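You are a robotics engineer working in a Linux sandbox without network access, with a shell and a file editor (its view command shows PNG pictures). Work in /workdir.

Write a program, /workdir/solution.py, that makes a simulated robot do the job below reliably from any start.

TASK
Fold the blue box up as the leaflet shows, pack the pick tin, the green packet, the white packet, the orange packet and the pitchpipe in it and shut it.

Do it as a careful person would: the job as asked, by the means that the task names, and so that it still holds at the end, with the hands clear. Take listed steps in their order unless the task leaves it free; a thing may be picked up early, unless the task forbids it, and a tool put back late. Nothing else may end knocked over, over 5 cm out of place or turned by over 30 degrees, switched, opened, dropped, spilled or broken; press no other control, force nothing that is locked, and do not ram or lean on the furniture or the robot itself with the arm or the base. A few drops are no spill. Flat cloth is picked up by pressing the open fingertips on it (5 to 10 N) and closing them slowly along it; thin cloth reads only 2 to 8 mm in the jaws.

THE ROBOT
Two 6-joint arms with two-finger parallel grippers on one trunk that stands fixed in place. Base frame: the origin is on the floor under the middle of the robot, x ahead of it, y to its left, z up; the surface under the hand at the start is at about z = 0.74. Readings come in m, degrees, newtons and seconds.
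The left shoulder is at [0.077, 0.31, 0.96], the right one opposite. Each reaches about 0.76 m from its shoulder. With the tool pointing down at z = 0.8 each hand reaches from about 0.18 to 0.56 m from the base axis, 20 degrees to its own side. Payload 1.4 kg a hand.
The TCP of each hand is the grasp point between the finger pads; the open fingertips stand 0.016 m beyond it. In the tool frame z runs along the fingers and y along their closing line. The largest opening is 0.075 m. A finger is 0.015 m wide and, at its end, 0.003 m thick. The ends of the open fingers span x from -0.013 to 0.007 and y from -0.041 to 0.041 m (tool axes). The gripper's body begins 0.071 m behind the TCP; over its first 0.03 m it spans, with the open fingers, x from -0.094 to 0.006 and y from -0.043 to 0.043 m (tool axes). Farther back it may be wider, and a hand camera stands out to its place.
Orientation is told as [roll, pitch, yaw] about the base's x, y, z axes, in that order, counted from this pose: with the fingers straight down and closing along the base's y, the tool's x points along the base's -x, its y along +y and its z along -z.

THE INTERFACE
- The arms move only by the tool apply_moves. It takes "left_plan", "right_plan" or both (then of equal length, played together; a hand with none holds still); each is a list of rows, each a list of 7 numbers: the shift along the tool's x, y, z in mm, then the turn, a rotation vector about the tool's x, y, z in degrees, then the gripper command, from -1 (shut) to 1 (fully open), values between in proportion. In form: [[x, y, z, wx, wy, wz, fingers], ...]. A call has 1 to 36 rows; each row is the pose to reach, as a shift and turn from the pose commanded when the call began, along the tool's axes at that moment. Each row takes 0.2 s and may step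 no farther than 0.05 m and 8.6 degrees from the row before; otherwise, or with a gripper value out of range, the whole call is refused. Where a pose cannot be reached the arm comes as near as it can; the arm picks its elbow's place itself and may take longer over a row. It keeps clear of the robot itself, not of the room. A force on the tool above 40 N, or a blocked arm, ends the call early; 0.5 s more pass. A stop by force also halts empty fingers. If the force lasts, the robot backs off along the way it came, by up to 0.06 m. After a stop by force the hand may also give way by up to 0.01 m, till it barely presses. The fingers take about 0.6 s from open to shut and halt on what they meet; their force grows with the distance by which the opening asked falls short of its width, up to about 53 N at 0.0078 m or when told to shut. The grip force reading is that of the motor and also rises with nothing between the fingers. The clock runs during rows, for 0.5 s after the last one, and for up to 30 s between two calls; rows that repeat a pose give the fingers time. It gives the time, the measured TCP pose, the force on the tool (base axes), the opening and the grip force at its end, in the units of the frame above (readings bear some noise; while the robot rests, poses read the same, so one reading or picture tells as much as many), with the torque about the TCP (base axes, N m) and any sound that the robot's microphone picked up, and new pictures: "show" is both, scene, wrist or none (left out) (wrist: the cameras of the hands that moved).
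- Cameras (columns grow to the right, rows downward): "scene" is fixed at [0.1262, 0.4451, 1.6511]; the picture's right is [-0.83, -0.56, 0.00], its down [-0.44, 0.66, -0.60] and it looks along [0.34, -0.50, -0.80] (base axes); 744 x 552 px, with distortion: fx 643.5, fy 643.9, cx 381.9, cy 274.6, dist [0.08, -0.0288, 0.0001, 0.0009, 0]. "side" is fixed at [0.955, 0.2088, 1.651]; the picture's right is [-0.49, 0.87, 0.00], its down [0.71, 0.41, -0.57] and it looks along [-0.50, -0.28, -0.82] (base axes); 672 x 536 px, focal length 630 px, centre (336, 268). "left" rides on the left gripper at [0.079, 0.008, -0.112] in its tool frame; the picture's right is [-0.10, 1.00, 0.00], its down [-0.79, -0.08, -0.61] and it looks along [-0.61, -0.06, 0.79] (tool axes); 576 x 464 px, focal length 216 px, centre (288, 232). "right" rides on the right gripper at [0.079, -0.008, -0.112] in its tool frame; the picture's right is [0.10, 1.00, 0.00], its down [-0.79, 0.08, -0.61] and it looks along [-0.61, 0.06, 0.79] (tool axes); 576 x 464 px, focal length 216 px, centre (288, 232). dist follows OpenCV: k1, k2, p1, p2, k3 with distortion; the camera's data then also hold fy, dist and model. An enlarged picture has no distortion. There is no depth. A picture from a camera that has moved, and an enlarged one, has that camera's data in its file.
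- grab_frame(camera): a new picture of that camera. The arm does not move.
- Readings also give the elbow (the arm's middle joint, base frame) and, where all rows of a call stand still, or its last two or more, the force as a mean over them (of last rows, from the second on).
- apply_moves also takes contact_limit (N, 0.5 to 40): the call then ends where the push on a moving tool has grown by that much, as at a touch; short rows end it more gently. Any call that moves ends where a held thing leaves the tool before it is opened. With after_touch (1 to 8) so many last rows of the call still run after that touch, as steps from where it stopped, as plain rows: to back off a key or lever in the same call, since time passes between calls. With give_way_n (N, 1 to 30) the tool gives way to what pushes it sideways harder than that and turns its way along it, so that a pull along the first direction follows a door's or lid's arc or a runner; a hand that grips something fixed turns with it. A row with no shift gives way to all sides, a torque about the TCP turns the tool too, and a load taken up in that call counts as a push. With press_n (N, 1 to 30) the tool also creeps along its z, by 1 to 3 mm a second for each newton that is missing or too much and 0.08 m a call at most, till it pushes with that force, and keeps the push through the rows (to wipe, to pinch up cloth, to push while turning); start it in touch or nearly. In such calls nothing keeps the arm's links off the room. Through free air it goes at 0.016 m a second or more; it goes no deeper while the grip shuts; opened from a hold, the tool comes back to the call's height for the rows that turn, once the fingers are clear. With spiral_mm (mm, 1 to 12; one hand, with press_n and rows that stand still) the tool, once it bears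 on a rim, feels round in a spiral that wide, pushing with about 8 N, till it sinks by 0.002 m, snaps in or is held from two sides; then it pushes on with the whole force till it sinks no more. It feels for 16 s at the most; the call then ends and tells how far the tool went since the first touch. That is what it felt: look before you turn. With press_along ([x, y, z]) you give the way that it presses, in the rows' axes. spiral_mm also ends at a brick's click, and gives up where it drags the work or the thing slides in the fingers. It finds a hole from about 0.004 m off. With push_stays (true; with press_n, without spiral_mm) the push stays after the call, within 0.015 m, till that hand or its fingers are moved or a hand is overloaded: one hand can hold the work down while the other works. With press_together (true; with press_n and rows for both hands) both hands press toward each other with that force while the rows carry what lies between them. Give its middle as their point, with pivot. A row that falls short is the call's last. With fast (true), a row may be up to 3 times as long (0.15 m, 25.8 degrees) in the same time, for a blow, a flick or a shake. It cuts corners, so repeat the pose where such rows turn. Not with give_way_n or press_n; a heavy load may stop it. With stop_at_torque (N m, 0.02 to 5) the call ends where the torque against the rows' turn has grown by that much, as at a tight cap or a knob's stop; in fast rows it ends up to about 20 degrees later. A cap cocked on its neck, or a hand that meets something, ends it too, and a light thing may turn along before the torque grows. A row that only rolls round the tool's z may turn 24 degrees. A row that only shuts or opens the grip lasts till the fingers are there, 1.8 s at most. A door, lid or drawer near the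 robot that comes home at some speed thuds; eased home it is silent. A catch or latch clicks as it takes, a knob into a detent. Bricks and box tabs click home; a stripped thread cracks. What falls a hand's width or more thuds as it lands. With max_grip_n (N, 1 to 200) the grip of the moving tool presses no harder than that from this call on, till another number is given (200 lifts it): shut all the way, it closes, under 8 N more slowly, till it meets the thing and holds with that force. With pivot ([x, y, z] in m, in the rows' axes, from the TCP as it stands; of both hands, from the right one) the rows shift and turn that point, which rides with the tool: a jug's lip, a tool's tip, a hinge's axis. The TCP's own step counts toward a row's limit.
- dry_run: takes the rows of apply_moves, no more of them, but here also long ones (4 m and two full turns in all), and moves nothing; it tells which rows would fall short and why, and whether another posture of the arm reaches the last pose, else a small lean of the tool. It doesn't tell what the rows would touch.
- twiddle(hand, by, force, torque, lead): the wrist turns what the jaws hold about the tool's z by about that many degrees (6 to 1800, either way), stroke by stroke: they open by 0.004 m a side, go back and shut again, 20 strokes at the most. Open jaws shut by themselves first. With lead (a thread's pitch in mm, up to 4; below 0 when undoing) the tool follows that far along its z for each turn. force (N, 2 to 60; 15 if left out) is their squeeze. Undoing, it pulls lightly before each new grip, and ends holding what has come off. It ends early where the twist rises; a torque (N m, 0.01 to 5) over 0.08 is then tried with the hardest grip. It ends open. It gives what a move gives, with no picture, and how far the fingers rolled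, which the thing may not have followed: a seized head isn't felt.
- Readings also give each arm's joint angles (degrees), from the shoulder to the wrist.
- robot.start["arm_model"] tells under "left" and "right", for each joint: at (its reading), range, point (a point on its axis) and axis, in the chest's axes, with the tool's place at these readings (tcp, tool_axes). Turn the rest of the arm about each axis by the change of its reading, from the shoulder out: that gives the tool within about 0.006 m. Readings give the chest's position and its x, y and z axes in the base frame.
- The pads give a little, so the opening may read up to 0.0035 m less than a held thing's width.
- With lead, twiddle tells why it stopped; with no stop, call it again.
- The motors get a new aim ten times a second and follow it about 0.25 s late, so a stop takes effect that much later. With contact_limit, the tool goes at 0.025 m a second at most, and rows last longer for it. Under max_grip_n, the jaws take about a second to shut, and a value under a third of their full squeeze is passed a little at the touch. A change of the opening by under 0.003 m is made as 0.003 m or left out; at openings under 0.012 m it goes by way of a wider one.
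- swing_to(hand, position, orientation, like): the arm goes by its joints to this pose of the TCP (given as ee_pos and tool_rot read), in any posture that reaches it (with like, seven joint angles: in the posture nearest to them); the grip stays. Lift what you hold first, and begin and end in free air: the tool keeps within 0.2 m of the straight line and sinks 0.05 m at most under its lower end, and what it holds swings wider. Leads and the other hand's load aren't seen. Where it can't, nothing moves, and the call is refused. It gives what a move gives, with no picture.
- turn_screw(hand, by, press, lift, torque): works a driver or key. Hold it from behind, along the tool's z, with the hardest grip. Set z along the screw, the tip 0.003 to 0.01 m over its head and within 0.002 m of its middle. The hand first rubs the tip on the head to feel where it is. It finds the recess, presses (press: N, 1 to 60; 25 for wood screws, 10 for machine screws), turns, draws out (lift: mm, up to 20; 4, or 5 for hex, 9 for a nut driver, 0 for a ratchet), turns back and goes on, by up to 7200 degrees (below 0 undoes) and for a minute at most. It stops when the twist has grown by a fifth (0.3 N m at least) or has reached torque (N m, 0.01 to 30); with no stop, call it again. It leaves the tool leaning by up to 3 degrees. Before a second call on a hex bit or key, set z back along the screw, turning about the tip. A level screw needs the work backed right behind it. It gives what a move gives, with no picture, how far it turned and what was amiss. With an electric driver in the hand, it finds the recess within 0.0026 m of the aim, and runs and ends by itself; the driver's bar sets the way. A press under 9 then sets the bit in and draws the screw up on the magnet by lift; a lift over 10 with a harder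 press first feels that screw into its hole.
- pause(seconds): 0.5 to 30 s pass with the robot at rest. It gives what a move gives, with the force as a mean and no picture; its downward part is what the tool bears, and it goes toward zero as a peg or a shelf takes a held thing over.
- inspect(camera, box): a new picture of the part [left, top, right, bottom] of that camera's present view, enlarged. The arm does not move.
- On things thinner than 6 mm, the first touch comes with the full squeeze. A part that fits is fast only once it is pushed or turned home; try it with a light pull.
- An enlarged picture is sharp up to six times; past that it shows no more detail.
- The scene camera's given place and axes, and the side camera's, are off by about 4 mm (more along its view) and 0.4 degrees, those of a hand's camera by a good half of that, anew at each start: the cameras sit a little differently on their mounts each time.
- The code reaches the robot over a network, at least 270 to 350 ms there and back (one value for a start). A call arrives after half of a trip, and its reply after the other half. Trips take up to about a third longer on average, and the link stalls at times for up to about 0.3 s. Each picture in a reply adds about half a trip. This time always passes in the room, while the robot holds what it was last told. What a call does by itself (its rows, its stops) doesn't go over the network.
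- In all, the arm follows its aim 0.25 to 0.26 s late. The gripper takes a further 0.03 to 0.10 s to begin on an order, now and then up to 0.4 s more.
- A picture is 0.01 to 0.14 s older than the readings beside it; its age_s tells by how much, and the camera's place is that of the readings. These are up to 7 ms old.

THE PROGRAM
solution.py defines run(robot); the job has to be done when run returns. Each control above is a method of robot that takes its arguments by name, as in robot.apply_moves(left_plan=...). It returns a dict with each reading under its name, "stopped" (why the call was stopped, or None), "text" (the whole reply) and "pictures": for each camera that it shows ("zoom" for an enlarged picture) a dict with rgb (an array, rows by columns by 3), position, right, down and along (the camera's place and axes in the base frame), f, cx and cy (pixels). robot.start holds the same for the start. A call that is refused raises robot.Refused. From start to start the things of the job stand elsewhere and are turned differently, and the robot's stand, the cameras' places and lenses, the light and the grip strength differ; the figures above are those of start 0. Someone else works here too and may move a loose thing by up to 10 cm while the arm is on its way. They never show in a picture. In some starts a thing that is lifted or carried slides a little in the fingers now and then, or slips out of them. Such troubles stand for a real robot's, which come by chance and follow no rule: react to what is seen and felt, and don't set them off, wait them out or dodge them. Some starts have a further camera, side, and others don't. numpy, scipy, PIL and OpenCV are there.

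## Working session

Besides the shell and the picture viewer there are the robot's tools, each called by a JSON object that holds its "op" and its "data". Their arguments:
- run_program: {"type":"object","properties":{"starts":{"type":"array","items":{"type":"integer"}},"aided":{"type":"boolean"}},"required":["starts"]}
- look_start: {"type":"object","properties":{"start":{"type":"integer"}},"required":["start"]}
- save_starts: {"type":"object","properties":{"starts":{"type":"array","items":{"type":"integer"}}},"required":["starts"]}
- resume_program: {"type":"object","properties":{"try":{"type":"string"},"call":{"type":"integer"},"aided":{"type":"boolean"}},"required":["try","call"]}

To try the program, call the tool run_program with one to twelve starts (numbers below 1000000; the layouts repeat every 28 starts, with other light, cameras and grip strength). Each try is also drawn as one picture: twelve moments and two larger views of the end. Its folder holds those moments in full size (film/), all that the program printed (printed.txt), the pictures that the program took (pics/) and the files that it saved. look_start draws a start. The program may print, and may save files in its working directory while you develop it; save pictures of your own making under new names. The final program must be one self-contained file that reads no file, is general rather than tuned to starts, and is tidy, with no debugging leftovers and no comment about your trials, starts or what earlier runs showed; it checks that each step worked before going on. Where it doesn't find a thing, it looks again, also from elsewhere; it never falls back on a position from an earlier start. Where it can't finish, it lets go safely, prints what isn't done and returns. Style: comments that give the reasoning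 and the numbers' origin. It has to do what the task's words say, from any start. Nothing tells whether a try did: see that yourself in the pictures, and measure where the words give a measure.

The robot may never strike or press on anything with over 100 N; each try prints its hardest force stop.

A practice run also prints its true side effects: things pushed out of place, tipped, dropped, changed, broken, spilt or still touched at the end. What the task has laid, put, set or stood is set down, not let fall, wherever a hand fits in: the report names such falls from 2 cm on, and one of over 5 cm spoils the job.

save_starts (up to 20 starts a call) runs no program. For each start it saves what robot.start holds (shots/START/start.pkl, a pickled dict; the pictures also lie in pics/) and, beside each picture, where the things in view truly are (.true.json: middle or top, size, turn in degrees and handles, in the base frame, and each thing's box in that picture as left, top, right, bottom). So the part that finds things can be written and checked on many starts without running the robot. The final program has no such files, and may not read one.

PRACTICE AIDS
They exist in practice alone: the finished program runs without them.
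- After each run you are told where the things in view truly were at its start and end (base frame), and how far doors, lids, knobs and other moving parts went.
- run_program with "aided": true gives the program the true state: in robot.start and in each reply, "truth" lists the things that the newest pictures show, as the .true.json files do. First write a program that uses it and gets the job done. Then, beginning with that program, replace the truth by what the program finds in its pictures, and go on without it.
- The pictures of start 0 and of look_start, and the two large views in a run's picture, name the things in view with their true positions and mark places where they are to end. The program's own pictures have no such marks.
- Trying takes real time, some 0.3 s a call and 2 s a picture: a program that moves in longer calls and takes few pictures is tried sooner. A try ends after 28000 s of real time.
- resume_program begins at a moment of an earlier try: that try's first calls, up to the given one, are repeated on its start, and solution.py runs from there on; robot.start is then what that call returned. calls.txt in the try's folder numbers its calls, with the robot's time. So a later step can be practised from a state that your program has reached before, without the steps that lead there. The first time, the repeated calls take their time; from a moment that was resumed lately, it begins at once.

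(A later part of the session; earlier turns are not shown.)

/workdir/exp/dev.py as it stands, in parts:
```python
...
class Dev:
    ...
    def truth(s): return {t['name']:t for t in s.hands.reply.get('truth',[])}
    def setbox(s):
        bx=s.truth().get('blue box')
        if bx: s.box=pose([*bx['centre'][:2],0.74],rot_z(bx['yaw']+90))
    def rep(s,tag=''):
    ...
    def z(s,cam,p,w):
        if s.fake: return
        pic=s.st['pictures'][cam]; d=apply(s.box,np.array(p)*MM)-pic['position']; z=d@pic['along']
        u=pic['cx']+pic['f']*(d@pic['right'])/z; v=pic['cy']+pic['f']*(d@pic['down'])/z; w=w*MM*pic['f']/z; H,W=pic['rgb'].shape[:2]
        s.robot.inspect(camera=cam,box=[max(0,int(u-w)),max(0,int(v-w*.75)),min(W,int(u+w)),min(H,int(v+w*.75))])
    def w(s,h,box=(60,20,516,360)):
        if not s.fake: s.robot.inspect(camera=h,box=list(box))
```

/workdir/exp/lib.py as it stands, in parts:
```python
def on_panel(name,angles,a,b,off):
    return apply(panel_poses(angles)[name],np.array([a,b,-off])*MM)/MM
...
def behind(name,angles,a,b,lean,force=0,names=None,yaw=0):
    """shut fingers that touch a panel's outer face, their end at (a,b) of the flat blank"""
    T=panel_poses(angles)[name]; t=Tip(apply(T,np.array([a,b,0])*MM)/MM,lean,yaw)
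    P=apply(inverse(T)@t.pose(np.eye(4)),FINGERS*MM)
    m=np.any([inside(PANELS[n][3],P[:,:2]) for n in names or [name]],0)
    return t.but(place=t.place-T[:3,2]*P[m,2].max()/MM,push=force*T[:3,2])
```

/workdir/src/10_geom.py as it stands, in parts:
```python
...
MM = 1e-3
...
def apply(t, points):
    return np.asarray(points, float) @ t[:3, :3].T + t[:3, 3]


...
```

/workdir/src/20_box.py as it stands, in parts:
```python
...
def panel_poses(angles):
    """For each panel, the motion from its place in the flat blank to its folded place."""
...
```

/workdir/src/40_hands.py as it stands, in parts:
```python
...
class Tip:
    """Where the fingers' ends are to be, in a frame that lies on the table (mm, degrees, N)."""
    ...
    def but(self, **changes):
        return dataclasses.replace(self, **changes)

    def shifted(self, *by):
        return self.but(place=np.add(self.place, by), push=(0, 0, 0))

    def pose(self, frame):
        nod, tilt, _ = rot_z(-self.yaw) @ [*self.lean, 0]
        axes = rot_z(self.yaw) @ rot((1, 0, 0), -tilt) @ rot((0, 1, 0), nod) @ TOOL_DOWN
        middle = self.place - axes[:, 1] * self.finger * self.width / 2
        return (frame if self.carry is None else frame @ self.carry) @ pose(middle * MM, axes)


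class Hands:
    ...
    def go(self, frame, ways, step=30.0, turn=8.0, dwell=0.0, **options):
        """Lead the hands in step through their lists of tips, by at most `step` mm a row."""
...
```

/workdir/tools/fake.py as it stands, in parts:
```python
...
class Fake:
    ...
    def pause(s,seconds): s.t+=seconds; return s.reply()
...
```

```bash
cd /workdir && cat exp/s1.py exp/s2.py exp/s4.py exp/s5.py exp/s9.py exp/s10.py exp/s11.py; cat tools/fake.py tools/cl.py tools/u.py last.sh b.sh; cat runs/056_start0/printed.txt; ls runs/056_start0 runs/056_start0/*/
```

```text
def side_way(s):
    W=[]
    for b,z,lean,n,th in ((130,5,25,0,20),(119,20,25,3,45),(101,28,22,4,70),(90,33,18,5,90),(75,35,14,6,115),(63,28,10,9,140)):
        t=math.radians(th); f=(0,-s*n*math.sin(t),min(0,n*math.cos(t)))
        W.append(Tip((0,s*b,z),(0,s*lean),push=f))
    return W
def run(robot):
    d=Dev(robot,40); H=d.hands
    d.rep('start')
    both=lambda f:{h:f(SIGN[h]) for h in HANDS}
    d.go('over',**both(lambda s:Tip((0,s*148,70),(0,s*25))))
    d.go('down',step=20,**both(lambda s:Tip((0,s*145,6),(0,s*25))))
    d.go('70',step=8,**both(lambda s:side_way(s)[:3]))
    d.go('140',step=8,dwell=3,**both(lambda s:side_way(s)[3:]))
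    d.z('side',(0,0,20),200)
    d.go('off',step=15,**both(lambda s:[Tip((0,s*80,42),(0,s*12)),Tip((0,s*105,50),(0,s*15)),Tip((0,s*120,90),(0,s*15))]))
    d.z('side',(0,0,20),200)
def ear_way(h,e):
    s=SIGN[h]; r=44 if e<0 else 41
    def t(psi,z,lean,f=0,r=r):
        a=math.radians(psi)
        return Tip((e*(68+r*math.cos(a)),s*(89-r*math.sin(a)),z),(-16 if e>0 else -np.clip(8+psi/3,5,26),s*lean),push=(-e*f*math.sin(a),-s*f*math.cos(a),0))
    first=t(-22,9,30,r=50)
    return [first.shifted(0,15*s,55),first,t(0,9,30),t(20,10,30,1.5),t(40,12,30,3),t(60,19,24,4),t(80,27,16,4),t(100,32,8,4),t(118,23,0,4),t(135,14,-2,5,38)],[t(115,12,0),t(90,11,8),t(65,11,12),t(45,12,15),t(45,70,15)]
def hold(d,h,p=(0,50),lean=26,f=22):
    s=SIGN[h]; t=Tip((p[0],s*p[1],3),(-5,s*lean))
    d.go(**{h:[t.shifted(0,0,20)]})
    d.go('hold',step=8,**{h:[t,t.but(push=(0,0,-f))]})
    return t
def run(robot):
    d=Dev(robot,47); H=d.hands
    for h in HANDS:
        o=OTHER[h]; s=SIGN[h]
        d.go(**{o:[Tip((0,-s*60,80),(0,-s*25)),Tip((-20,-s*30,70),(0,-s*26))],h:Tip((0,s*120,85),(-10,s*20))})
        for e in(-1,1):
            W,back=ear_way(h,e)
            t=hold(d,o,(-35 if e<0 else 12,28)); d.setbox()
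            d.go('in',**{h:W[:2]})
            for k in ((2,5),(5,7),(7,8),(8,9)):
                d.go(k,step=10,**{h:W[k[0]:k[1]]}); 
            d.go('squeeze',step=10,dwell=3,**{h:W[-1]})
            d.go('off',step=15,**{h:back})
            d.go(**{o:t.shifted(0,0,20)})
        d.go(**{o:t.shifted(0,0,70)})
        d.z('side',(0,0,20),170)
def pinch_side(d,h,a=5):
    s=SIGN[h]; H=d.hands
    t=Tip((a,s*87.5,3),(-8,s*14),0,34)
    d.go(**{h:[t.shifted(0,s*15,65),t.shifted(0,s*2,10)]})
    t=t.but(place=(a,s*86.5,3),lean=(-8,0),width=0)
    d.go('pinch',step=8,**{h:[t.but(width=16),t.but(width=10,push=(0,0,-14)),t.but(push=(0,0,-14))]},dwell=0.4)
    return t
def run(robot):
    d=Dev(robot,102); H=d.hands; d.rep('start'); H.grip('right',0,200); d.setbox()
    d.go(left=Tip((15,100,85),(-8,14),0,30))
    t=pinch_side(d,'left')
    def E(ang,r,lean=-14,over=7):
        a=math.radians(ang); return Tip((-125.3-r*math.cos(a)-2.5,-45,max(2.5,1.5+48.4*math.sin(a)-over)),(lean,0),90,0,-1)
    def F(front,curl,lean=-20,w=0,f=0,r=35,off=3,pull=0):
        top=max(curl*.25,curl-90)
        p=on_panel('inner',{'front':front,'top':top,'inner':curl-top},-125.3-r,-45,off); a=math.radians(front+curl)
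        return Tip(p,(lean,-8),90,w,-1,(f*math.sin(a)-pull,0,min(0,f*math.cos(a))))
    d.go('entry',right=[E(10,58).shifted(0,0,50),E(10,58)])
    d.go('a',step=7,right=[E(10,41),E(20,41),E(35,41,-18),E(50,41,-20,9),E(65,41,-20,11)])
    d.go('b',step=10,right=[F(15,55,f=2),F(35,55,f=2),F(50,55,f=2)])
    d.go('c',step=10,right=[F(65,65,-18,f=3),F(74,80,-12,20,f=4)])
    for k,a in enumerate(((78,95,-8,45,6,35,2,3),(80,105,-5,55,8,35,2,4),(82,118,-5,55,8,35,2,4),(84,135,-3,50,7,35,2,2))):
        d.go(a,step=8,right=F(*a)); 
        if k>1: d.z('side',(-70,-20,20),130)
        if H.reply['right_ft_force'][2]>22: return
    d.go('f',step=10,right=[F(88,155,0,30,f=3,off=1)]); d.z('side',(-70,-20,20),130)
    d.go('g',step=10,dwell=1,right=[Tip((-68,-45,14),(0,-8),90,0)]); d.z('side',(-70,-20,20),130)
    d.go('off',right=[Tip((-68,-45,14),(0,-8),90,40),Tip((-68,-55,90),(0,-8),90,40)]); d.z('side',(-70,-20,20),130)
def run(robot):
    d=Dev(robot,123); H=d.hands; print(robot.start['text'][:1500]); d.rep('start'); d.setbox()
    d.go('shut',dwell=0.4,right=Tip((-68.5,-45,10),(0,-8),90,0)); print(H.reply['text'][:300]); d.z('side',(-70,-20,20),130)
    d.go('off',right=[Tip((-68,-45,12),(0,-8),90,40),Tip((-68,-55,90),(0,-8),90,40)]); d.z('side',(-70,-20,20),130)
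    d.go('offl',left=[Tip((5,86.5,4),(-8,0),0,30),Tip((5,90,70),(-8,5),0,30),Tip((5,150,110),(-8,15),0,30)]); d.z('side',(0,0,20),200)
    d.go('offr',right=Tip((-68,-150,120),(0,-8),90,40)); d.z('side',(0,0,20),130); d.z('scene',(0,0,20),130)
def fork(back,nod,w,b=-35,e=25,f=0,lid=0,off=3):
    p=on_panel('lid',{'back':back,'lid':lid},251.5-e,b,-off); a=math.radians(back+lid)
    return Tip(p,(nod,-8),90,w,1,(f*math.sin(a),0,-f*math.cos(a)))
def run(robot):
    d=Dev(robot,132); H=d.hands; d.rep('start'); d.setbox()
    t=Tip((22,-86.5,13),(-50,0),0,30)
    d.go(right=[t.shifted(0,0,70),t.shifted(0,0,4)],left=Tip((-20,150,130),(-10,10)))
    t=t.but(width=0)
    d.go('pinch',step=8,dwell=.4,right=[t.but(width=16),t.but(width=8),t])
    def R(tau,dx=0,h=1): return t.but(carry=pose((dx*MM,0,h*MM))@turn_about(np.array([.0715,0,.0015]),(0,1,0),tau))
    d.box=pose((0.35,-0.095,0.74),rot_z(-5))
    d.go('carry',step=20,right=R(8,0,3))
    d.go('90',step=15,turn=6,dwell=3,right=[R(20,-20),R(30,-35),R(45,-55),R(60,-80),R(75,-97),R(90,-113)])
    d.go('0',step=15,turn=6,right=[R(75,-92),R(60,-60,2),R(45,-30,3),R(20,0,3),R(0,0,2),R(0,0,0)])
    r=t.but(width=24)
    d.go('free',right=[r,r.but(lean=(-35,0)).shifted(0,0,20),r.but(lean=(-20,0)).shifted(0,0,70),Tip((80,-170,130),(-20,-10),40)]); d.setbox()
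    h=Tip((-25,20,3),(-14,0),-20,60)
    d.go(left=[h.shifted(0,0,90),h.shifted(0,0,20)])
    d.go('hold',step=8,left=[h,h.but(push=(0,0,-20))]); d.setbox()
    bk=d.seen.get('back',45) if not d.fake else 45; n0=-17
    D=63*math.sin(math.radians(bk+n0))
    def F(back,nod,f=0):
        pl=math.radians(back+nod); s=min(1,(D-25*math.sin(pl))/38.4)
        return fork(back,nod,max(25,38.4*math.sqrt(1-s*s)+25*math.cos(pl)-4),f=f)
    v=fork(bk,n0,72,e=29)
    d.go('fork',right=[v.shifted(-20,-90,45),v.shifted(-12,0,45),v]); d.z('side',(150,0,100),220)
    d.go('a',step=8,right=[F(bk,n0),F(bk-8,n0-3,1)]); d.z('side',(150,0,100),220)
    d.go('b',step=8,right=[F(bk-16,n0-6,2),F(22,n0-10,2)]); d.z('side',(150,0,100),220)
    d.go('c',step=8,right=[F(12,n0-14,3)])
    d.go('d',step=8,dwell=2,right=[fork(10,-28,8,e=8,f=2)]); d.z('side',(150,0,40),220)
    d.go('off',step=15,right=[fork(11,-28,50,e=15),fork(22,-25,50,e=15),fork(22,-25,50,e=15).shifted(-20,0,50),Tip((150,-130,130),(-15,-15),30)])
    d.go('end',left=[h.shifted(0,0,20),h.shifted(0,0,90),Tip((0,140,140),(-10,10))]); d.z('side',(100,0,40),220)
def wing_way(h):
    s=SIGN[h]; n=h+' wing'
    return [behind(n,{n:th},192,s*(81.8+r),(-24,s*L),f) for th,r,L,f in ((40,25,30,2),(60,27,27,3),(85,28,24,5),(110,29,18,6),(135,30,12,8),(150,30,10,9),(160,30,10,10))]
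def run(robot):
    d=Dev(robot,151); H=d.hands; d.setbox(); d.rep('start')
    for w in ('right','left'):
        s=SIGN[w]; o=OTHER[w]; W=wing_way(w)
        t=Tip((192,-s*12,3),(-28,-s*27))
        u=Tip((192,s*114,4),(-24,s*32))
        d.go('up',**{o:t.shifted(0,-s*20,85),w:u.shifted(0,s*20,85)}); d.setbox()
        d.go('under',step=20,**{w:[u.shifted(0,s*22,25),u.shifted(0,s*20,2),u],o:t.shifted(0,0,40)})
        d.go('held',step=8,**{o:[t.shifted(0,0,10),t,t.but(push=(0,0,-22))]}); d.z('side',(190,0,20),150)
        d.go('85',step=8,**{w:W[:3]}); d.go('160',step=8,dwell=3,**{w:W[3:]}); d.z('side',(190,0,20),150)
        d.go('off',step=15,**{w:[W[4].shifted(0,0,3),W[3].shifted(0,0,8),W[2].shifted(0,s*8,20),W[2].shifted(0,s*20,60)]})
        d.go('free',step=15,**{o:[t,t.shifted(0,0,30),t.shifted(0,0,85)]})
    d.go('end',right=Tip((150,-120,130),(-20,-10)),left=Tip((50,150,150),(-15,10))); d.z('side',(130,0,20),200); d.z('scene',(200,0,20),150)
def wing_way(h,d0=10):
    s=SIGN[h]; n=h+' wing'
    return [behind(n,{n:th},192,s*(120.3-d0*math.sin(math.radians(min(90,L+th)))),(-24,s*L),f) for th,L,f in ((30,30,2),(45,30,3),(65,28,4),(85,24,5),(110,18,6),(135,12,8),(150,10,9),(160,10,10))]
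def hook(bk,ld,fl,r,nod,f=1.5,b=-35,L=-18):
    return behind('flap',{'back':bk,'lid':ld,'flap':fl},251.5+r,b,(nod,L),f,yaw=90)
def run(robot):
    d=Dev(robot,170); H=d.hands; d.setbox(); d.rep('start')
    w='right'; s=SIGN[w]; o=OTHER[w]; W=wing_way(w)
    t=Tip((192,-s*12,3),(-28,-s*27)); u=W[0].shifted(0,s*12,0)
    d.go('up',**{o:t.shifted(0,-s*20,85),w:u.shifted(0,s*10,85)})
    d.go('held',step=15,**{o:[t.shifted(0,0,40),t.shifted(0,0,10),t,t.but(push=(0,0,-22))],w:u.shifted(0,s*5,10)})
    d.go('85',step=8,**{w:[u]+W[:4]}); d.go('160',step=8,dwell=3,**{w:W[4:]})
    d.go('off',step=15,**{w:[W[5].shifted(0,0,3),W[4].shifted(0,0,8),W[3].shifted(0,s*8,20),W[3].shifted(0,s*20,60)]})
    d.go('free',step=15,**{o:[t,t.shifted(0,0,30),t.shifted(0,0,85)]}); d.setbox()
    # close
    h=Tip((-68,55,50),(-33,40),-80)
    K=[hook(12,0,54,22,-24,0),hook(30,8,60,22,-24),hook(50,18,64,22,-24),hook(70,25,66,22,-24),hook(85,30,68,22,-26),hook(90,42,70,22,-30),hook(90,52,74,22,-32,2)]
    print([k.place.round() for k in K])
    d.go('over',left=[Tip((60,120,130),(-15,20),-40),h.shifted(0,0,30)],right=[Tip((200,-100,110),(-24,-12),45),K[0].shifted(5,0,50)])
    d.go('held',step=8,left=[h,h.but(push=(0,0,-12))],right=[K[0].shifted(12,0,20),K[0].shifted(8,0,0)]); d.z('side',(100,0,40),220)
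    d.go('k2',step=15,right=K[:3]); d.z('side',(100,0,80),220)
    d.go('k4',step=15,right=K[3:5]); d.z('side',(20,0,80),200)
    d.go('k6',step=12,right=K[5:7]); d.z('side',(0,0,60),170); d.w('left')
"""kinematic stand-in for the robot: reach and clearance of the planned moves"""
import sys,pickle,numpy as np
sys.path.insert(0,'/workdir')
from scipy.spatial import cKDTree
import solution as S
from solution import *
def hand_points(w):
    P=[]
    for d,t in ((0,2.5),(8,3.7),(15,4.7),(22,6),(30,7),(40,11),(50,15),(60,20),(70,24),(85,24)):
        for x in np.linspace(max(-95,-6-.93*d),6,2+int(d/10)):
            for s in(1,-1):
                for y in(w/2,w/2+t): P.append((x,s*y,-d))
    for d in(85,100,115):
        for x in np.linspace(-95,6,7):
            for y in np.linspace(-45,45,7): P.append((x,y,-d))
    for d in range(115,200,15):
        for a in np.arange(0,6.28,.52): P.append((-45+30*np.cos(a),30*np.sin(a),-d))
    for x in range(-10,80,15):
        for y in(-10,10): P.append((x,y,-145))
    for x in(62,82,102):
        for y in(-24,0,24):
            for d in(118,140,160): P.append((x,y,-d))
    return np.array(P)*MM
_n=len(hand_points(0)); NP=[_n-39-78-147,_n-39-78,_n-39,_n]
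SPH=unit(np.array([(x,y,z) for x in(-1,0,1) for y in(-1,0,1) for z in(-1,0,1) if (x,y,z)!=(0,0,0)],float))
def body(ch,q,w):
    T,p,ax=ch.forward(q); P=[apply(T@TIP,hand_points(w))]
    for c in [p[4],p[3]]+[p[3]+(p[2]-p[3])*k for k in(.2,.4,.6,.8,1)]: P.append(c+SPH*0.036)
    return np.vstack(P)
def boxdist(P,lo,hi):
    return np.linalg.norm(np.maximum(np.maximum(np.array(lo)-P,P-np.array(hi)),0),axis=1).min()*1000
class Fake:
    fake=1
    class Refused(Exception): pass
    def __init__(s,start=0,box=None,off=(0,0)):
        s.st=pickle.load(open(f'/workdir/shots/{start}/start.pkl','rb')); s.ch={h:Chain(s.st,h) for h in HANDS}
        s.T={h:read_pose(s.st,h) for h in HANDS}; s.q={h:np.array(s.st[h+'_joint angles'])[Chain.USED] for h in HANDS}; s.w={h:75 for h in HANDS}
        s.box=box or (0.43,-0.06,5); s.off=off; s.t=0; s.reset(); s.start=s.reply(); s.verbose=True; s.log=[]
    def reset(s): s.m={k:999 for k in('hands','beam','brush','wall','joint','low')}
    def reply(s):
        r=dict(s.st); r.update(stopped=None,text='',clock=s.t,truth=[{'name':'blue box','centre':[*s.box[:2],0.741],'yaw':s.box[2]-90}])
        for h in HANDS:
            r[h+'_ee_pos']=s.T[h][:3,3]; r[h+'_tool_rot']=Rotation.from_matrix(s.T[h][:3,:3]@TOOL_DOWN).as_euler('xyz',degrees=True)
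            q=np.zeros(7); q[Chain.USED]=s.q[h]; r[h+'_joint angles']=q; r[h+'_grip_width']=max(s.w[h],0)*MM
        return r
    def check(s):
        B={h:body(s.ch[h],s.q[h]+OFF0[h],s.w[h]) for h in HANDS}; A=np.vstack(list(B.values())); ox,oy=s.off
        new=dict(hands=cKDTree(B['left']).query(B['right'])[0].min()*1000,
          beam=min(min(boxdist(B[h][:NP[1]],(-.1,-.5,0),(.158,.5,.85)),boxdist(apply(s.T[h],[[.079,0,-.112]]),(-.1,-.5,0),(.155,.5,.85))-31) for h in HANDS),
          brush=min(boxdist(A,(.385+ox,.243+oy,.85),(.425+ox,.53+oy,.93)),boxdist(A,(.3+ox,.29+oy,0),(1,1,.85))),
          wall=(A[:,1].min()+.45-oy)*1000, low=(min(b[NP[0]:,2].min() for b in B.values())-.74)*1000,
          joint=min(min((s.q[h]-s.ch[h].low).min(),(s.ch[h].high-s.q[h]).min()) for h in HANDS))
        if new['hands']<s.m['hands']:
            dd,ii=cKDTree(B['left']).query(B['right']); j=dd.argmin(); part=lambda i:'finger' if i<NP[0] else 'body' if i<NP[1] else 'neck' if i<NP[2] else 'cam' if i<NP[3] else 'J5' if i<NP[3]+26 else 'arm'
            s.where=f"[l {part(ii[j])} r {part(j)} at {(apply(inverse(pose([*s.box[:2],.74],rot_z(s.box[2]))),B['right'][j])*1000).round().astype(int)}]"
        for k,v in new.items(): s.m[k]=min(s.m[k],v)
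    def apply_moves(s,**kw):
        T0=dict(s.T); n=len(kw.get('left_plan') or kw['right_plan'])
        for k in range(n):
            ch=False
            for h in HANDS:
                if h+'_plan' in kw:
                    r=kw[h+'_plan'][k]; T=T0[h]@pose(np.array(r[:3])*MM,rot_vec(r[3:6])); g=gap(T,s.T[h])
                    assert g[0]<0.05 and g[1]<8.6,g
                    s.T[h]=T; s.w[h]=(r[6]+1)*37.5; s.q[h],ok=s.ch[h].solve(T,s.q[h],0)
                    if not ok: s.m['joint']=-1
                    ch|=g[0]>1e-5 or g[1]>1e-3
            if ch: s.check()
        s.t+=n*.2+.9
        return s.reply()
    def pause(s,seconds): s.t+=seconds; return s.reply()
    def report(s,tag):
        lim=dict(hands=35,beam=10,brush=25,wall=25,joint=5,low=12)
        bad=' '.join(f'{k}:{v:.0f}' for k,v in s.m.items() if v<lim[k])
        if s.verbose and bad: print(f'  {s.t:.0f}s',tag,bad,s.where if 'hands' in bad else '')
        s.log.append((tag,dict(s.m))); s.reset()
if __name__=='__main__':
    import os; os.chdir('/tmp')
    for box,off in eval(sys.argv[1]):
        print(box,off); f=Fake(0,box,off); S.run(f); print('  time',round(f.t))
"""clearance between a Tip's hand and the box's panels, in the box frame"""
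import sys; sys.path.insert(0,'/workdir/tools')
from fake import *
TRAY={'front':90,'top':80,'inner':98,**{f'{s} {p}':90 for s in HANDS for p in('side','front ear','back ear')},'left wing':96,'right wing':96}
def cloud(angles,names=None):
    P=[]
    for n,t in panel_poses(angles).items():
        if names and n not in names: continue
        o=PANELS[n][3]; g=np.stack(np.meshgrid(*[np.arange(o[:,k].min(),o[:,k].max(),.004) for k in(0,1)]),-1).reshape(-1,2); g=g[inside(o,g)]
        P.append(apply(t,np.vstack([np.c_[g,np.full(len(g),.0015)],RIMS[n][0]])))
    return np.vstack(P)
def clear(tip,angles,names=None,skip=0):
    P=hand_points(tip.width); P=P[P[:,2]<=-skip*MM]
    return round(cKDTree(cloud({**TRAY,**angles},names)).query(apply(tip.pose(np.eye(4)),P))[0].min()*1000)
import json,glob,pickle,numpy as np,cv2
def loadpic(png):
    p=json.load(open(png[:-4]+'.json'))
    for k in('position','right','down','along'): p[k]=np.array(p[k])
    p['rgb']=cv2.imread(png)[:,:,::-1].copy()
    return p
def proj(p,X):
    d=np.asarray(X,float)-p['position']
    z=d@p['along']; x=d@p['right']/z; y=d@p['down']/z
    if p.get('dist') is not None:
        k1,k2,p1,p2,k3=p['dist']; r=x*x+y*y; s=1+r*(k1+r*(k2+r*k3))
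        x,y=x*s+2*p1*x*y+p2*(r+2*x*x), y*s+p1*(r+2*y*y)+2*p2*x*y
    return np.stack([p['f']*x+p['cx'],p.get('fy',p['f'])*y+p['cy']],-1)
def mosaic(pics,X):
    out=np.zeros(X.shape[:2]+(3,),np.uint8)
    for p in pics:
        uv=proj(p,X).astype(np.float32)-0.5
        h,w=p['rgb'].shape[:2]
        m=(uv[...,0]>1)&(uv[...,0]<w-2)&(uv[...,1]>1)&(uv[...,1]<h-2)
        im=cv2.remap(p['rgb'],uv[...,0],uv[...,1],cv2.INTER_CUBIC)
        out[m]=im[m]
    return out
def truth(i):
    th={}
    for f in glob.glob(f'/workdir/shots/{i}/pics/*.true.json'):
        for t in json.load(open(f))['things']: th[t['name']]=t
    return th
def sheet(files,out,cols=2,w=None):
    ims=[cv2.imread(f) if isinstance(f,str) else f for f in files]
    w=w or max(i.shape[1] for i in ims)
    ims=[cv2.resize(i,(w,int(i.shape[0]*w/i.shape[1])),interpolation=cv2.INTER_AREA) for i in ims]
    h=max(i.shape[0] for i in ims)
    ims=[np.pad(i,((0,h-i.shape[0]),(0,0),(0,0))) for i in ims]
    while len(ims)%cols: ims.append(ims[0]*0)
    cv2.imwrite(out,np.vstack([np.hstack(ims[k:k+cols]) for k in range(0,len(ims),cols)]))
#!/bin/bash
cd /workdir; d=$(ls -d runs/*|tail -1); echo $d; date +%T
for f in $d/state*.pkl; do [ -f $f ] && cp $f exp/state/$(basename $f|sed s/state//); done
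[ -n "$1" ] && cut -c1-200 $d/printed.txt | tail -$1
python3 - $d <<'P'
import sys; sys.path.insert(0,'/workdir/tools')
from u import *
f=sorted(glob.glob(sys.argv[1]+'/pics/*zoom.png'))[1:][-9:]
if f: sheet(f,'/workdir/v/a.jpg',2 if len(f) in(2,4) else min(len(f),3),520); print(len(f),'pics')
P
#!/bin/bash
cd /workdir; cat "$@" > solution.py; python3 -m py_compile solution.py
176 start  l(190,13,82)w0F(-1,0,-2) r(191,-109,87)w0F(-1,0,-2)  
177 over  l(-70,56,79)w0F(-1,0,2) r(311,-37,82)w0F(-8,-2,0)  
178 held  l(-68,54,53)w0F(0,0,8) r(314,-36,32)w0F(6,2,1) box(3,-3,1)1/0  top:77
179 k6  l(-70,58,53)w0F(-1,0,8)   lid flap:62 inner:101 lid:50
180 left off  l(-78,125,85)w0F(2,-3,-2) box(3,-2,1)-1/0 
181 k7  l(-78,125,85)w0F(1,-2,-1) r(-56,-34,112)w0F(1,-2,2) box(3,-2,1)-1/0  lid:57
183 round  l(92,-44,24)w60F(3,-2,1) r(-56,-35,112)w0F(1,1,1) box(3,-2,1)-1/0  back:90
184 s0  l(86,-42,20)w60F(9,-5,-2) r(-60,-35,104)w0F(-1,-2,2)   lid flap:65 lid:60
   trim {'left': array([-1.7, -2.1,  3.4]), 'right': array([1.2, 0.1, 0. ])}
186 s1  l(85,-43,21)w60F(8,-4,-2) r(-61,-37,96)w0F(-2,-1,3) box(0,-1,1)2/0  lid flap:70 lid:62
   trim {'left': array([-2.9, -3.5,  5.6]), 'right': array([3.3, 1.7, 1.3])}
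188 s2  l(85,-44,23)w60F(2,1,-3) r(-60,-37,89)w0F(-2,-2,4) box(0,-1,1)3/0  lid flap:80 lid:65
   trim {'left': array([-4. , -4. ,  6.7]), 'right': array([4.6, 3.7, 3.6])}
190 s3  l(86,-45,24)w60F(2,2,-3) r(-59,-37,85)w0F(-4,-3,4) box(1,-1,1)3/0  lid flap:83 lid:66
   trim {'left': array([-6. , -4.1,  6.7]), 'right': array([5.9, 5.6, 4. ])}
192 s4  l(87,-45,25)w60F(10,-2,-1) r(-59,-37,75)w0F(-3,-2,4) box(2,-1,1)4/0  lid flap:86 lid:70
   trim {'left': array([-8.3, -4.2,  5.9]), 'right': array([5.7, 7.2, 5.1])}
194 s5  l(87,-46,25)w60F(9,-3,-2) r(-60,-28,69)w0F(-2,0,4) box(2,-3,1)4/0  lid:73
   trim {'left': array([-10.6,  -3. ,   5. ]), 'right': array([5. , 1.9, 3.9])}
runs/056_start0:
calls.txt
film
film.png
pics
printed.txt
solution.py
state176.pkl
state177.pkl
state178.pkl
state179.pkl
state180.pkl
state181.pkl
state183.pkl
state184.pkl
state186.pkl
state188.pkl
state190.pkl
state192.pkl
state194.pkl

runs/056_start0/film/:
00_372s.png
01_372s.png
02_392s.png
03_392s.png
04_392s.png
05_392s.png
06_413s.png
07_413s.png
08_413s.png
09_413s.png
10_430s.png
11_430s.png

runs/056_start0/pics/:
237_zoom.json
237_zoom.png
240_zoom.json
240_zoom.png
242_zoom.json
242_zoom.png
244_zoom.json
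244_zoom.png
246_zoom.json
246_zoom.png
248_zoom.json
248_zoom.png
250_zoom.json
250_zoom.png
```

View /workdir/start0/pics/000_scene.png

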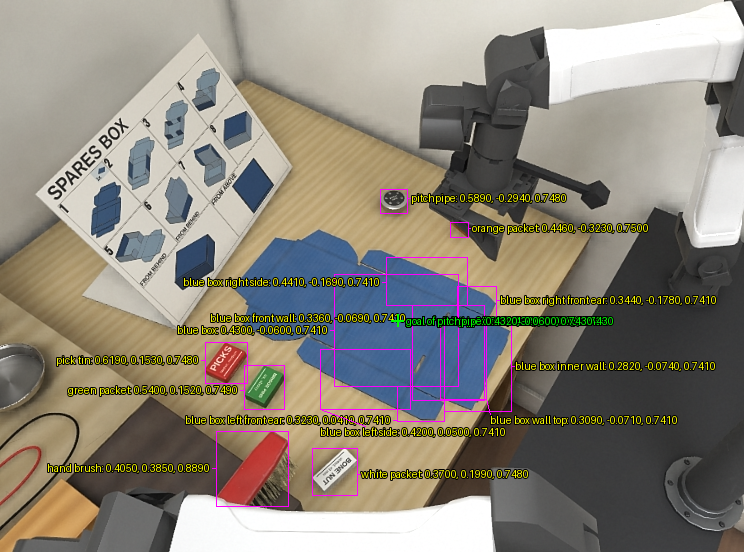

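View /workdir/v/a.jpg

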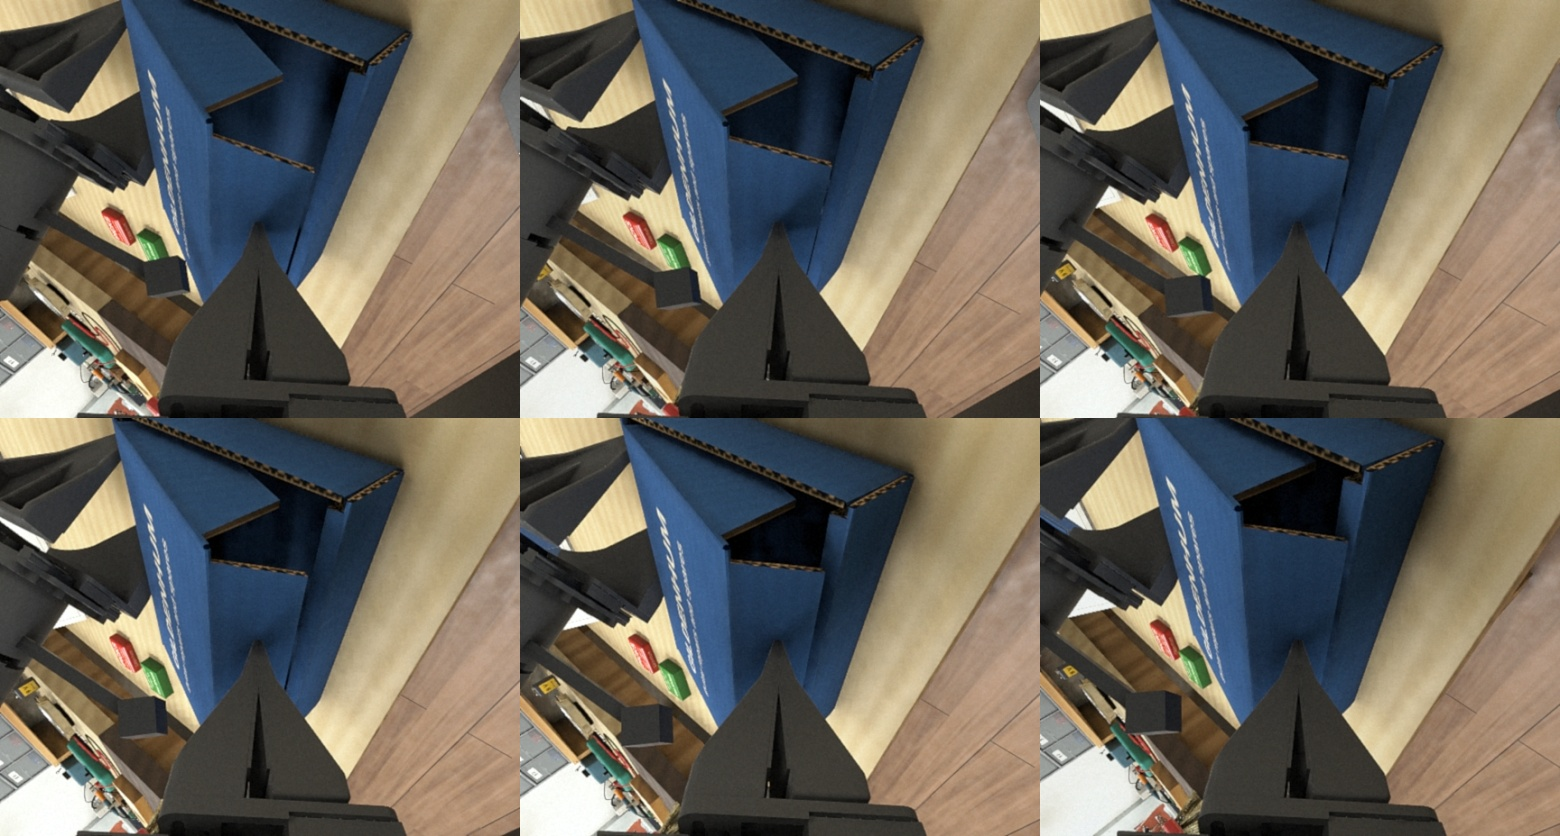

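```bash
cd /workdir && tail -12 runs/054_start0/printed.txt | cut -c1-170; tail -14 runs/055_start0/printed.txt | cut -c1-170; cat > exp/s13.py <<'E'
def hook(bk,ld,fl,r,nod,f=0,b=-35,L=-18):
    return behind('flap',{'back':bk,'lid':ld,'flap':fl},251.5+r,b,(nod,L),f,yaw=90)
def run(robot):
    d=Dev(robot,183); H=d.hands; d.rep('start'); r=16
    t=Tip((84,-45,24),(-6,30),0,60)
    d.go('s0',step=6,left=t.but(push=(-4,0,0)),right=hook(90,61,76,r,-34).shifted(2,0,0))
    for k,dx in enumerate((6,10,14,18,22)):
        d.go(f's{dx}',step=6,left=t.but(push=(-6,0,0)),right=hook(90,65,100,r,-38).shifted(dx,0,3))
        if d.seen['lid flap']>=100: break
    d.w('right',(140,60,440,330))
    for ld in (69,73,77,80):
        d.go(f'l{ld}',step=6,right=hook(90,ld,100,r,-42).shifted(dx,0,3)); 
    d.w('right',(140,60,440,330))
    k=hook(90,80,100,r,-42)
    d.go('off',step=8,right=[k.shifted(-15,0,3),k.shifted(-25,0,30)]); d.z('side',(0,0,50),150)
    d.robot.pause(seconds=3); 
    p=Tip((-45,-10,51),(-20,-18),90)
    d.go('loff',left=[t.shifted(15,0,0),t.shifted(30,30,50),Tip((105,110,80),(-6,30),0,60)]); d.z('side',(0,0,50),150)
    d.go('over',right=[k.shifted(-25,0,70),p.shifted(0,0,70)])
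    d.go('press',step=8,dwell=4,right=[p.shifted(0,0,20),p,p.but(push=(0,0,-10))]); d.z('side',(0,0,50),150)
    d.go('up',step=15,dwell=5,right=[p,p.shifted(0,-30,80)]); d.z('side',(0,0,50),150)
    print(d.truth().keys(),d.seen)
E
./b.sh src/10_geom.py src/20_box.py src/40_hands.py exp/dev.py exp/lib.py exp/s13.py; cp runs/056_start0/state183.pkl exp/state/183.pkl
```

```text
184 start  l(-70,59,52)w0F(-2,2,11)  
   ! heard: click, click
185 left off  l(-78,125,84)w0F(0,-2,-2)  
187 k7  l(-78,125,84)w0F(1,-2,-2) r(-62,-33,103)w0F(0,0,2) box(4,-2,1)0/0  lid flap:63 lid:59
188 round  l(89,-14,28)w0F(4,-2,-1) r(-62,-34,103)w0F(0,0,3) box(4,-3,1)0/0  back:90
189 stop  l(79,-14,25)w0F(9,-3,-2) r(-62,-35,102)w0F(-1,-1,2) box(0,-3,1)1/0  lid flap:72
191 sweep  l(62,-19,27)w0F(3,-2,-1) r(-49,-38,88)w0F(0,0,2) box(-26,-17,1)12/0  back:79 lid flap:53 lid:47
194 in  l(61,-19,27)w0F(3,-2,0) r(-53,-37,70)w0F(0,-1,3) box(-27,-17,1)13/0 
   trim {'left': array([-3.8, -3.1,  4.1]), 'right': array([2.3, 1.2, 0.7])}
191 s1  l(83,-44,22)w60F(3,1,-3) r(-63,-37,88)w0F(-1,-2,3) box(-2,-3,1)2/0  lid flap:84 lid:62
   trim {'left': array([-4.5, -3.5,  5.5]), 'right': array([3.6, 2.7, 1.5])}
193 s2  l(81,-47,25)w60F(4,-1,-1) r(-58,-35,79)w0F(-4,0,-1) box(-5,-5,2)5/0  lid flap:64 lid:54
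   trim {'left': array([-3.2, -0.7,  4. ]), 'right': array([4.4, 2.3, 3.2])}
196 in  l(80,-45,25)w60F(5,-3,-2) r(-60,-33,58)w0F(1,0,2) box(-7,-4,1)5/0  lid flap:53
   trim {'left': array([-1.9, -0.3,  3.3]), 'right': array([1.8, 0.5, 0.5])}
199 off  l(81,-45,24)w60F(-5,4,2) r(-84,-34,63)w0F(2,0,-4) box(-8,-5,1)5/0  back:89
199 wait  l(81,-45,24)w60F(-5,4,2) r(-84,-34,63)w0F(2,0,-4) box(-8,-5,1)5/0 
201 over  l(84,-44,25)w60F(0,4,3) r(-63,-20,91)w0F(-5,-6,0) box(-6,-1,1)6/0  lid flap:67 back:85 lid:57
202 press  l(84,-44,25)w60F(0,3,2) r(-61,-14,44)w0F(0,1,2) box(-5,1,1)4/0  lid flap:76 lid:59
204 up  l(85,-45,25)w60F(2,2,3) r(-58,-15,96)w0F(-3,-1,-3) box(-4,-0,1)5/0  lid flap:2
206 clear  box(-44,-55,1)40/0  lid flap:-5 lid:33
206 end  box(-44,-55,1)40/0 
```

{"op": "resume_program", "data": {"try": "runs/056_start0", "call": 183, "aided": true}}

```text
start 0: the program ran to its end; ended at 458 s after 19 calls; force stops 0; side effects: none; picture: runs/057_start0/film.png
truly, at the start (base frame, m): blue box middle [0.43, -0.06, 0.741], turned -85.0 degrees; pick tin middle [0.619, 0.153, 0.748], turned -83.0 degrees; blue box inside top [0.432, -0.06, 0.743], turned -85.0 degrees; green packet middle [0.54, 0.152, 0.749], turned 97.0 degrees; white packet middle [0.37, 0.199, 0.748], turned 78.0 degrees; orange packet middle [0.446, -0.323, 0.75], turned 163.0 degrees; pitchpipe middle [0.589, -0.294, 0.748], turned -115.0 degrees; hand brush middle [0.405, 0.385, 0.889], turned -88.0 degrees; blue box right front ear middle [0.344, -0.178, 0.741], turned to -0.0 degrees (shut 90.0, open 0.0); blue box wall top middle [0.309, -0.071, 0.741], turned to -0.0 degrees (shut 90.0, open 0.0); blue box inner wall middle [0.282, -0.074, 0.741], turned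 to 0.0 degrees (shut 90.0, open 0.0); blue box front wall middle [0.336, -0.069, 0.741], turned to -0.0 degrees (shut 90.0, open 0.0); blue box right side middle [0.441, -0.169, 0.741], turned to 0.0 degrees (shut 90.0, open 0.0); sponge middle [0.402, 0.675, 0.866]; blue box left front ear middle [0.323, 0.041, 0.741], turned to -0.0 degrees (shut 90.0, open 0.0); blue box left side middle [0.42, 0.05, 0.741], turned to 0.0 degrees (shut 90.0, open 0.0)
truly, at the end (base frame, m): blue box middle [0.276, -0.102, 0.741], turned -69.0 degrees; pick tin middle [0.619, 0.153, 0.748], turned -83.0 degrees; blue box inside top [0.277, -0.101, 0.743], turned -69.0 degrees; green packet middle [0.54, 0.152, 0.749], turned 97.0 degrees; white packet middle [0.37, 0.199, 0.748], turned 78.0 degrees; orange packet middle [0.446, -0.323, 0.75], turned 163.0 degrees; pitchpipe middle [0.589, -0.294, 0.748], turned -115.0 degrees; blue box right lid wing middle [0.392, -0.145, 0.848], turned to 91.4 degrees (shut 90.0, open 0.0); blue box lid flap middle [0.372, -0.065, 0.921], turned to 57.5 degrees (shut 90.0, open 0.0); blue box lid middle [0.379, -0.063, 0.843], turned to 33.7 degrees (shut 90.0, open 0.0); blue box right side middle [0.307, -0.183, 0.765], turned to 88.6 degrees (shut 90.0, open 0.0); blue box wall top middle [0.212, -0.126, 0.789], turned to 78.4 degrees (shut 90.0, open 0.0); blue box left lid wing middle [0.334, 0.006, 0.848], turned to 97.7 degrees (shut 90.0, open 0.0); blue box right back ear middle [0.361, -0.134, 0.766], turned to 90.0 degrees (shut 90.0, open 0.0); blue box right front ear middle [0.233, -0.18, 0.766], turned to 89.6 degrees (shut 90.0, open 0.0); blue box inner wall middle [0.215, -0.125, 0.767], turned to 100.5 degrees (shut 90.0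, open 0.0)
truly, parts that move: blue box right front ear turns from 90 (shut) to 0 (open) degrees: -0 at the start, -0 to 89.6 on the way, 89.6 at the end; blue box wall top turns from 90 (shut) to 0 (open) degrees: -0 at the start, -0 to 78.4 on the way, 78.4 at the end; blue box inner wall turns from 90 (shut) to 0 (open) degrees: 0 at the start, 0 to 102.4 on the way, 100.5 at the end; blue box front wall turns from 90 (shut) to 0 (open) degrees: -0 at the start, -0 to 89.6 on the way, 89.5 at the end; blue box right side turns from 90 (shut) to 0 (open) degrees: 0 at the start, 0 to 88.6 on the way, 88.6 at the end; blue box left front ear turns from 90 (shut) to 0 (open) degrees: -0 at the start, -0 to 89.8 on the way, 89.8 at the end; blue box left side turns from 90 (shut) to 0 (open) degrees: 0 at the start, 0 to 88.6 on the way, 88.6 at the end; blue box right lid wing turns from 90 (shut) to 0 (open) degrees: 91.5 at the start, 91.4 to 91.5 on the way, 91.4 at the end
183 start  l(93,-43,24)w60F(3,-2,0) r(-56,-34,112)w0F(-1,0,1) box(3,-2,1)-1/0 
184 s0  l(83,-45,20)w60F(5,1,0) r(-59,-38,103)w0F(-1,-1,4) box(-1,-3,1)2/0  lid flap:71 lid:60
185 s6  l(81,-45,20)w60F(-1,5,0) r(-58,-40,89)w0F(-1,1,3) box(-2,-4,2)3/0  lid flap:91 lid:64
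186 s10  l(80,-46,20)w60F(-1,5,-1) r(-52,-38,90)w0F(-5,-2,1) box(-3,-5,2)3/0  lid flap:105 lid:55
188 l69  l(77,-47,21)w60F(-2,2,0) r(-54,-36,82)w0F(-1,-1,3) box(-6,-6,2)3/0  lid flap:101
189 l73  l(75,-48,21)w60F(-1,2,1) r(-55,-36,73)w0F(-1,-1,2) box(-8,-7,1)3/0  lid flap:86 lid:54
190 l77  l(73,-48,21)w60F(-3,3,0) r(-56,-36,64)w0F(-1,-1,4) box(-10,-7,1)3/0  lid flap:76
191 l80  l(72,-48,21)w60F(-2,2,1) r(-55,-36,58)w0F(0,-1,1) box(-11,-7,1)3/0  lid flap:68
193 off  l(70,-49,22)w60F(-2,2,1) r(-89,-34,86)w0F(2,-3,-1) box(-14,-7,1)3/0  lid flap:58
196 loff  l(104,109,77)w60F(5,-1,-1) r(-89,-34,86)w0F(1,-1,-1) box(-79,-11,1)25/0  lid:34
198 over  l(103,110,77)w60F(3,-2,-1) box(-79,-11,1)25/0  back:50
199 press  l(103,110,77)w60F(3,-1,-1) r(-55,-15,44)w0F(-1,-1,1) box(-79,-11,1)25/0 
201 up  l(103,110,78)w60F(2,-1,0) box(-79,-11,1)25/0 
dict_keys(['blue box', 'pick tin', 'blue box inside', 'green packet', 'white packet', 'orange packet', 'pitchpipe', 'blue box right lid wing', 'blue box lid flap', 'blue box lid', 'blue box right side', 'blue box wall top', 'blue box left lid wing', 'blue box right back ear', 'blue box right front ear', 'blue box inner wall']) {'rs': 88.9, 'ls': 88.3, 'lbe': 89.5, 'lfe': 89.7, 'rfe': 89.8, 'rbe': 90.9, 'inner': 100.8, 'top': 77.3, 'front': 89.1, 'back': 49.5, 'lid flap': 57.7, 'lid': 33.7, 'rw': 91.5, 'lw': 97.8}
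```

```bash
cd /workdir && ./last.sh
```

```text
runs/057_start0
15:28:08
5 pics
```

View /workdir/v/a.jpg

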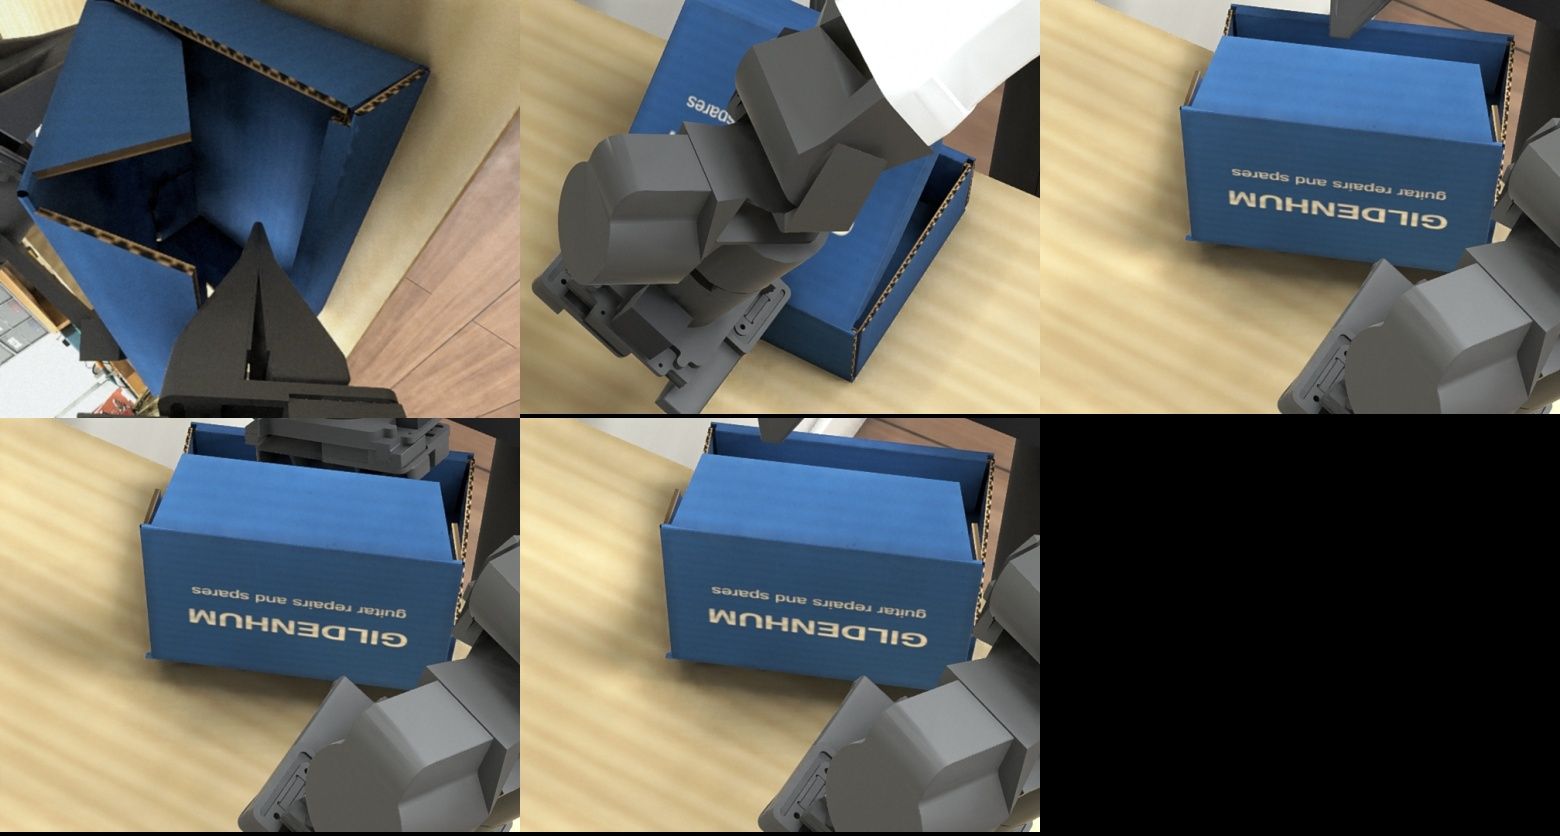

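```bash
cd /workdir
cat > exp/s13.py <<'E'
def straddle(L,F,r,nod,f=0,b=-30,w=None):
    P=panel_poses({'back':90,'lid':L,'flap':F})
    p=apply(P['flap'],np.array([251.5+r,b,-1])*MM)/MM
    t=Tip(p,(nod,-18),90,0,1,f*P['flap'][:3,2]); u=-t.pose(np.eye(4))[:3,1]; n=P['lid'][:3,2]
    q=apply(P['lid'],np.array([200,b,-1])*MM)/MM
    return t.but(width=w or (q-p)@n/(u@n))
def run(robot):
    d=Dev(robot,181); H=d.hands; d.rep('start'); r=22
    d.setbox()
    t=Tip((80.5,-35,0),(-2,30),0,50)
    d.go('round',left=[Tip((0,150,90),(-15,35),-40,30),Tip((105,110,80),(-6,30),0,50),t.shifted(20,30,60),t.shifted(14,0,20)]); d.setbox()
    d.go('anchor',step=6,left=[t.shifted(1,0,8),t,t.but(push=(0,0,-15))])
    S=straddle(65,106,r,-33); w=S.width; print('w',w)
    d.go('open',step=6,right=straddle(58,70,18,-33,w=w,b=-35)); d.w('right',(140,60,440,330))
    for L,F,f in ((61,85,1),(64,98,2),(65,106,3),(65,106,5),(65,106,7),(65,106,9)):
        d.go(f's{F} {f}',step=6,right=straddle(L,F,r,-33,f,w=w))
        if d.seen['lid flap']>=103: break
    d.w('right',(140,60,440,330))
    for L in (70,75,79):
        S=straddle(L,106,r,-33-(L-65),f); d.go(f'l{L}',step=6,right=S)
    d.w('right',(140,60,440,330))
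    def rear(L,nod,f=0): return Tip(on_panel('lid',{'back':90,'lid':L},251.5-22,-30,1),(nod,-18),90,w,-1,(0,0,-f))
    d.go('turn',step=6,right=[rear(80,-25),rear(81,-8)]); d.w('right',(140,60,440,330))
    d.go('press',step=6,dwell=4,right=[rear(86,0),rear(90,0,8)]); d.w('right',(140,60,440,330))
    d.go('up',step=15,dwell=3,right=[rear(90,0).shifted(0,0,10),rear(90,0).shifted(0,-30,80)],left=[t.shifted(0,0,5),t.shifted(15,0,20),t.shifted(20,60,70),Tip((80,130,120),(-6,20),0,50)]); d.z('side',(0,0,50),150)
    d.robot.pause(seconds=20); d.go('end',right=rear(90,0).shifted(0,-120,100)); d.z('side',(0,0,50),150)
E
./b.sh src/10_geom.py src/20_box.py src/40_hands.py exp/dev.py exp/lib.py exp/s13.py; cp runs/056_start0/state181.pkl exp/state/181.pkl
```

```text
(no output)
```

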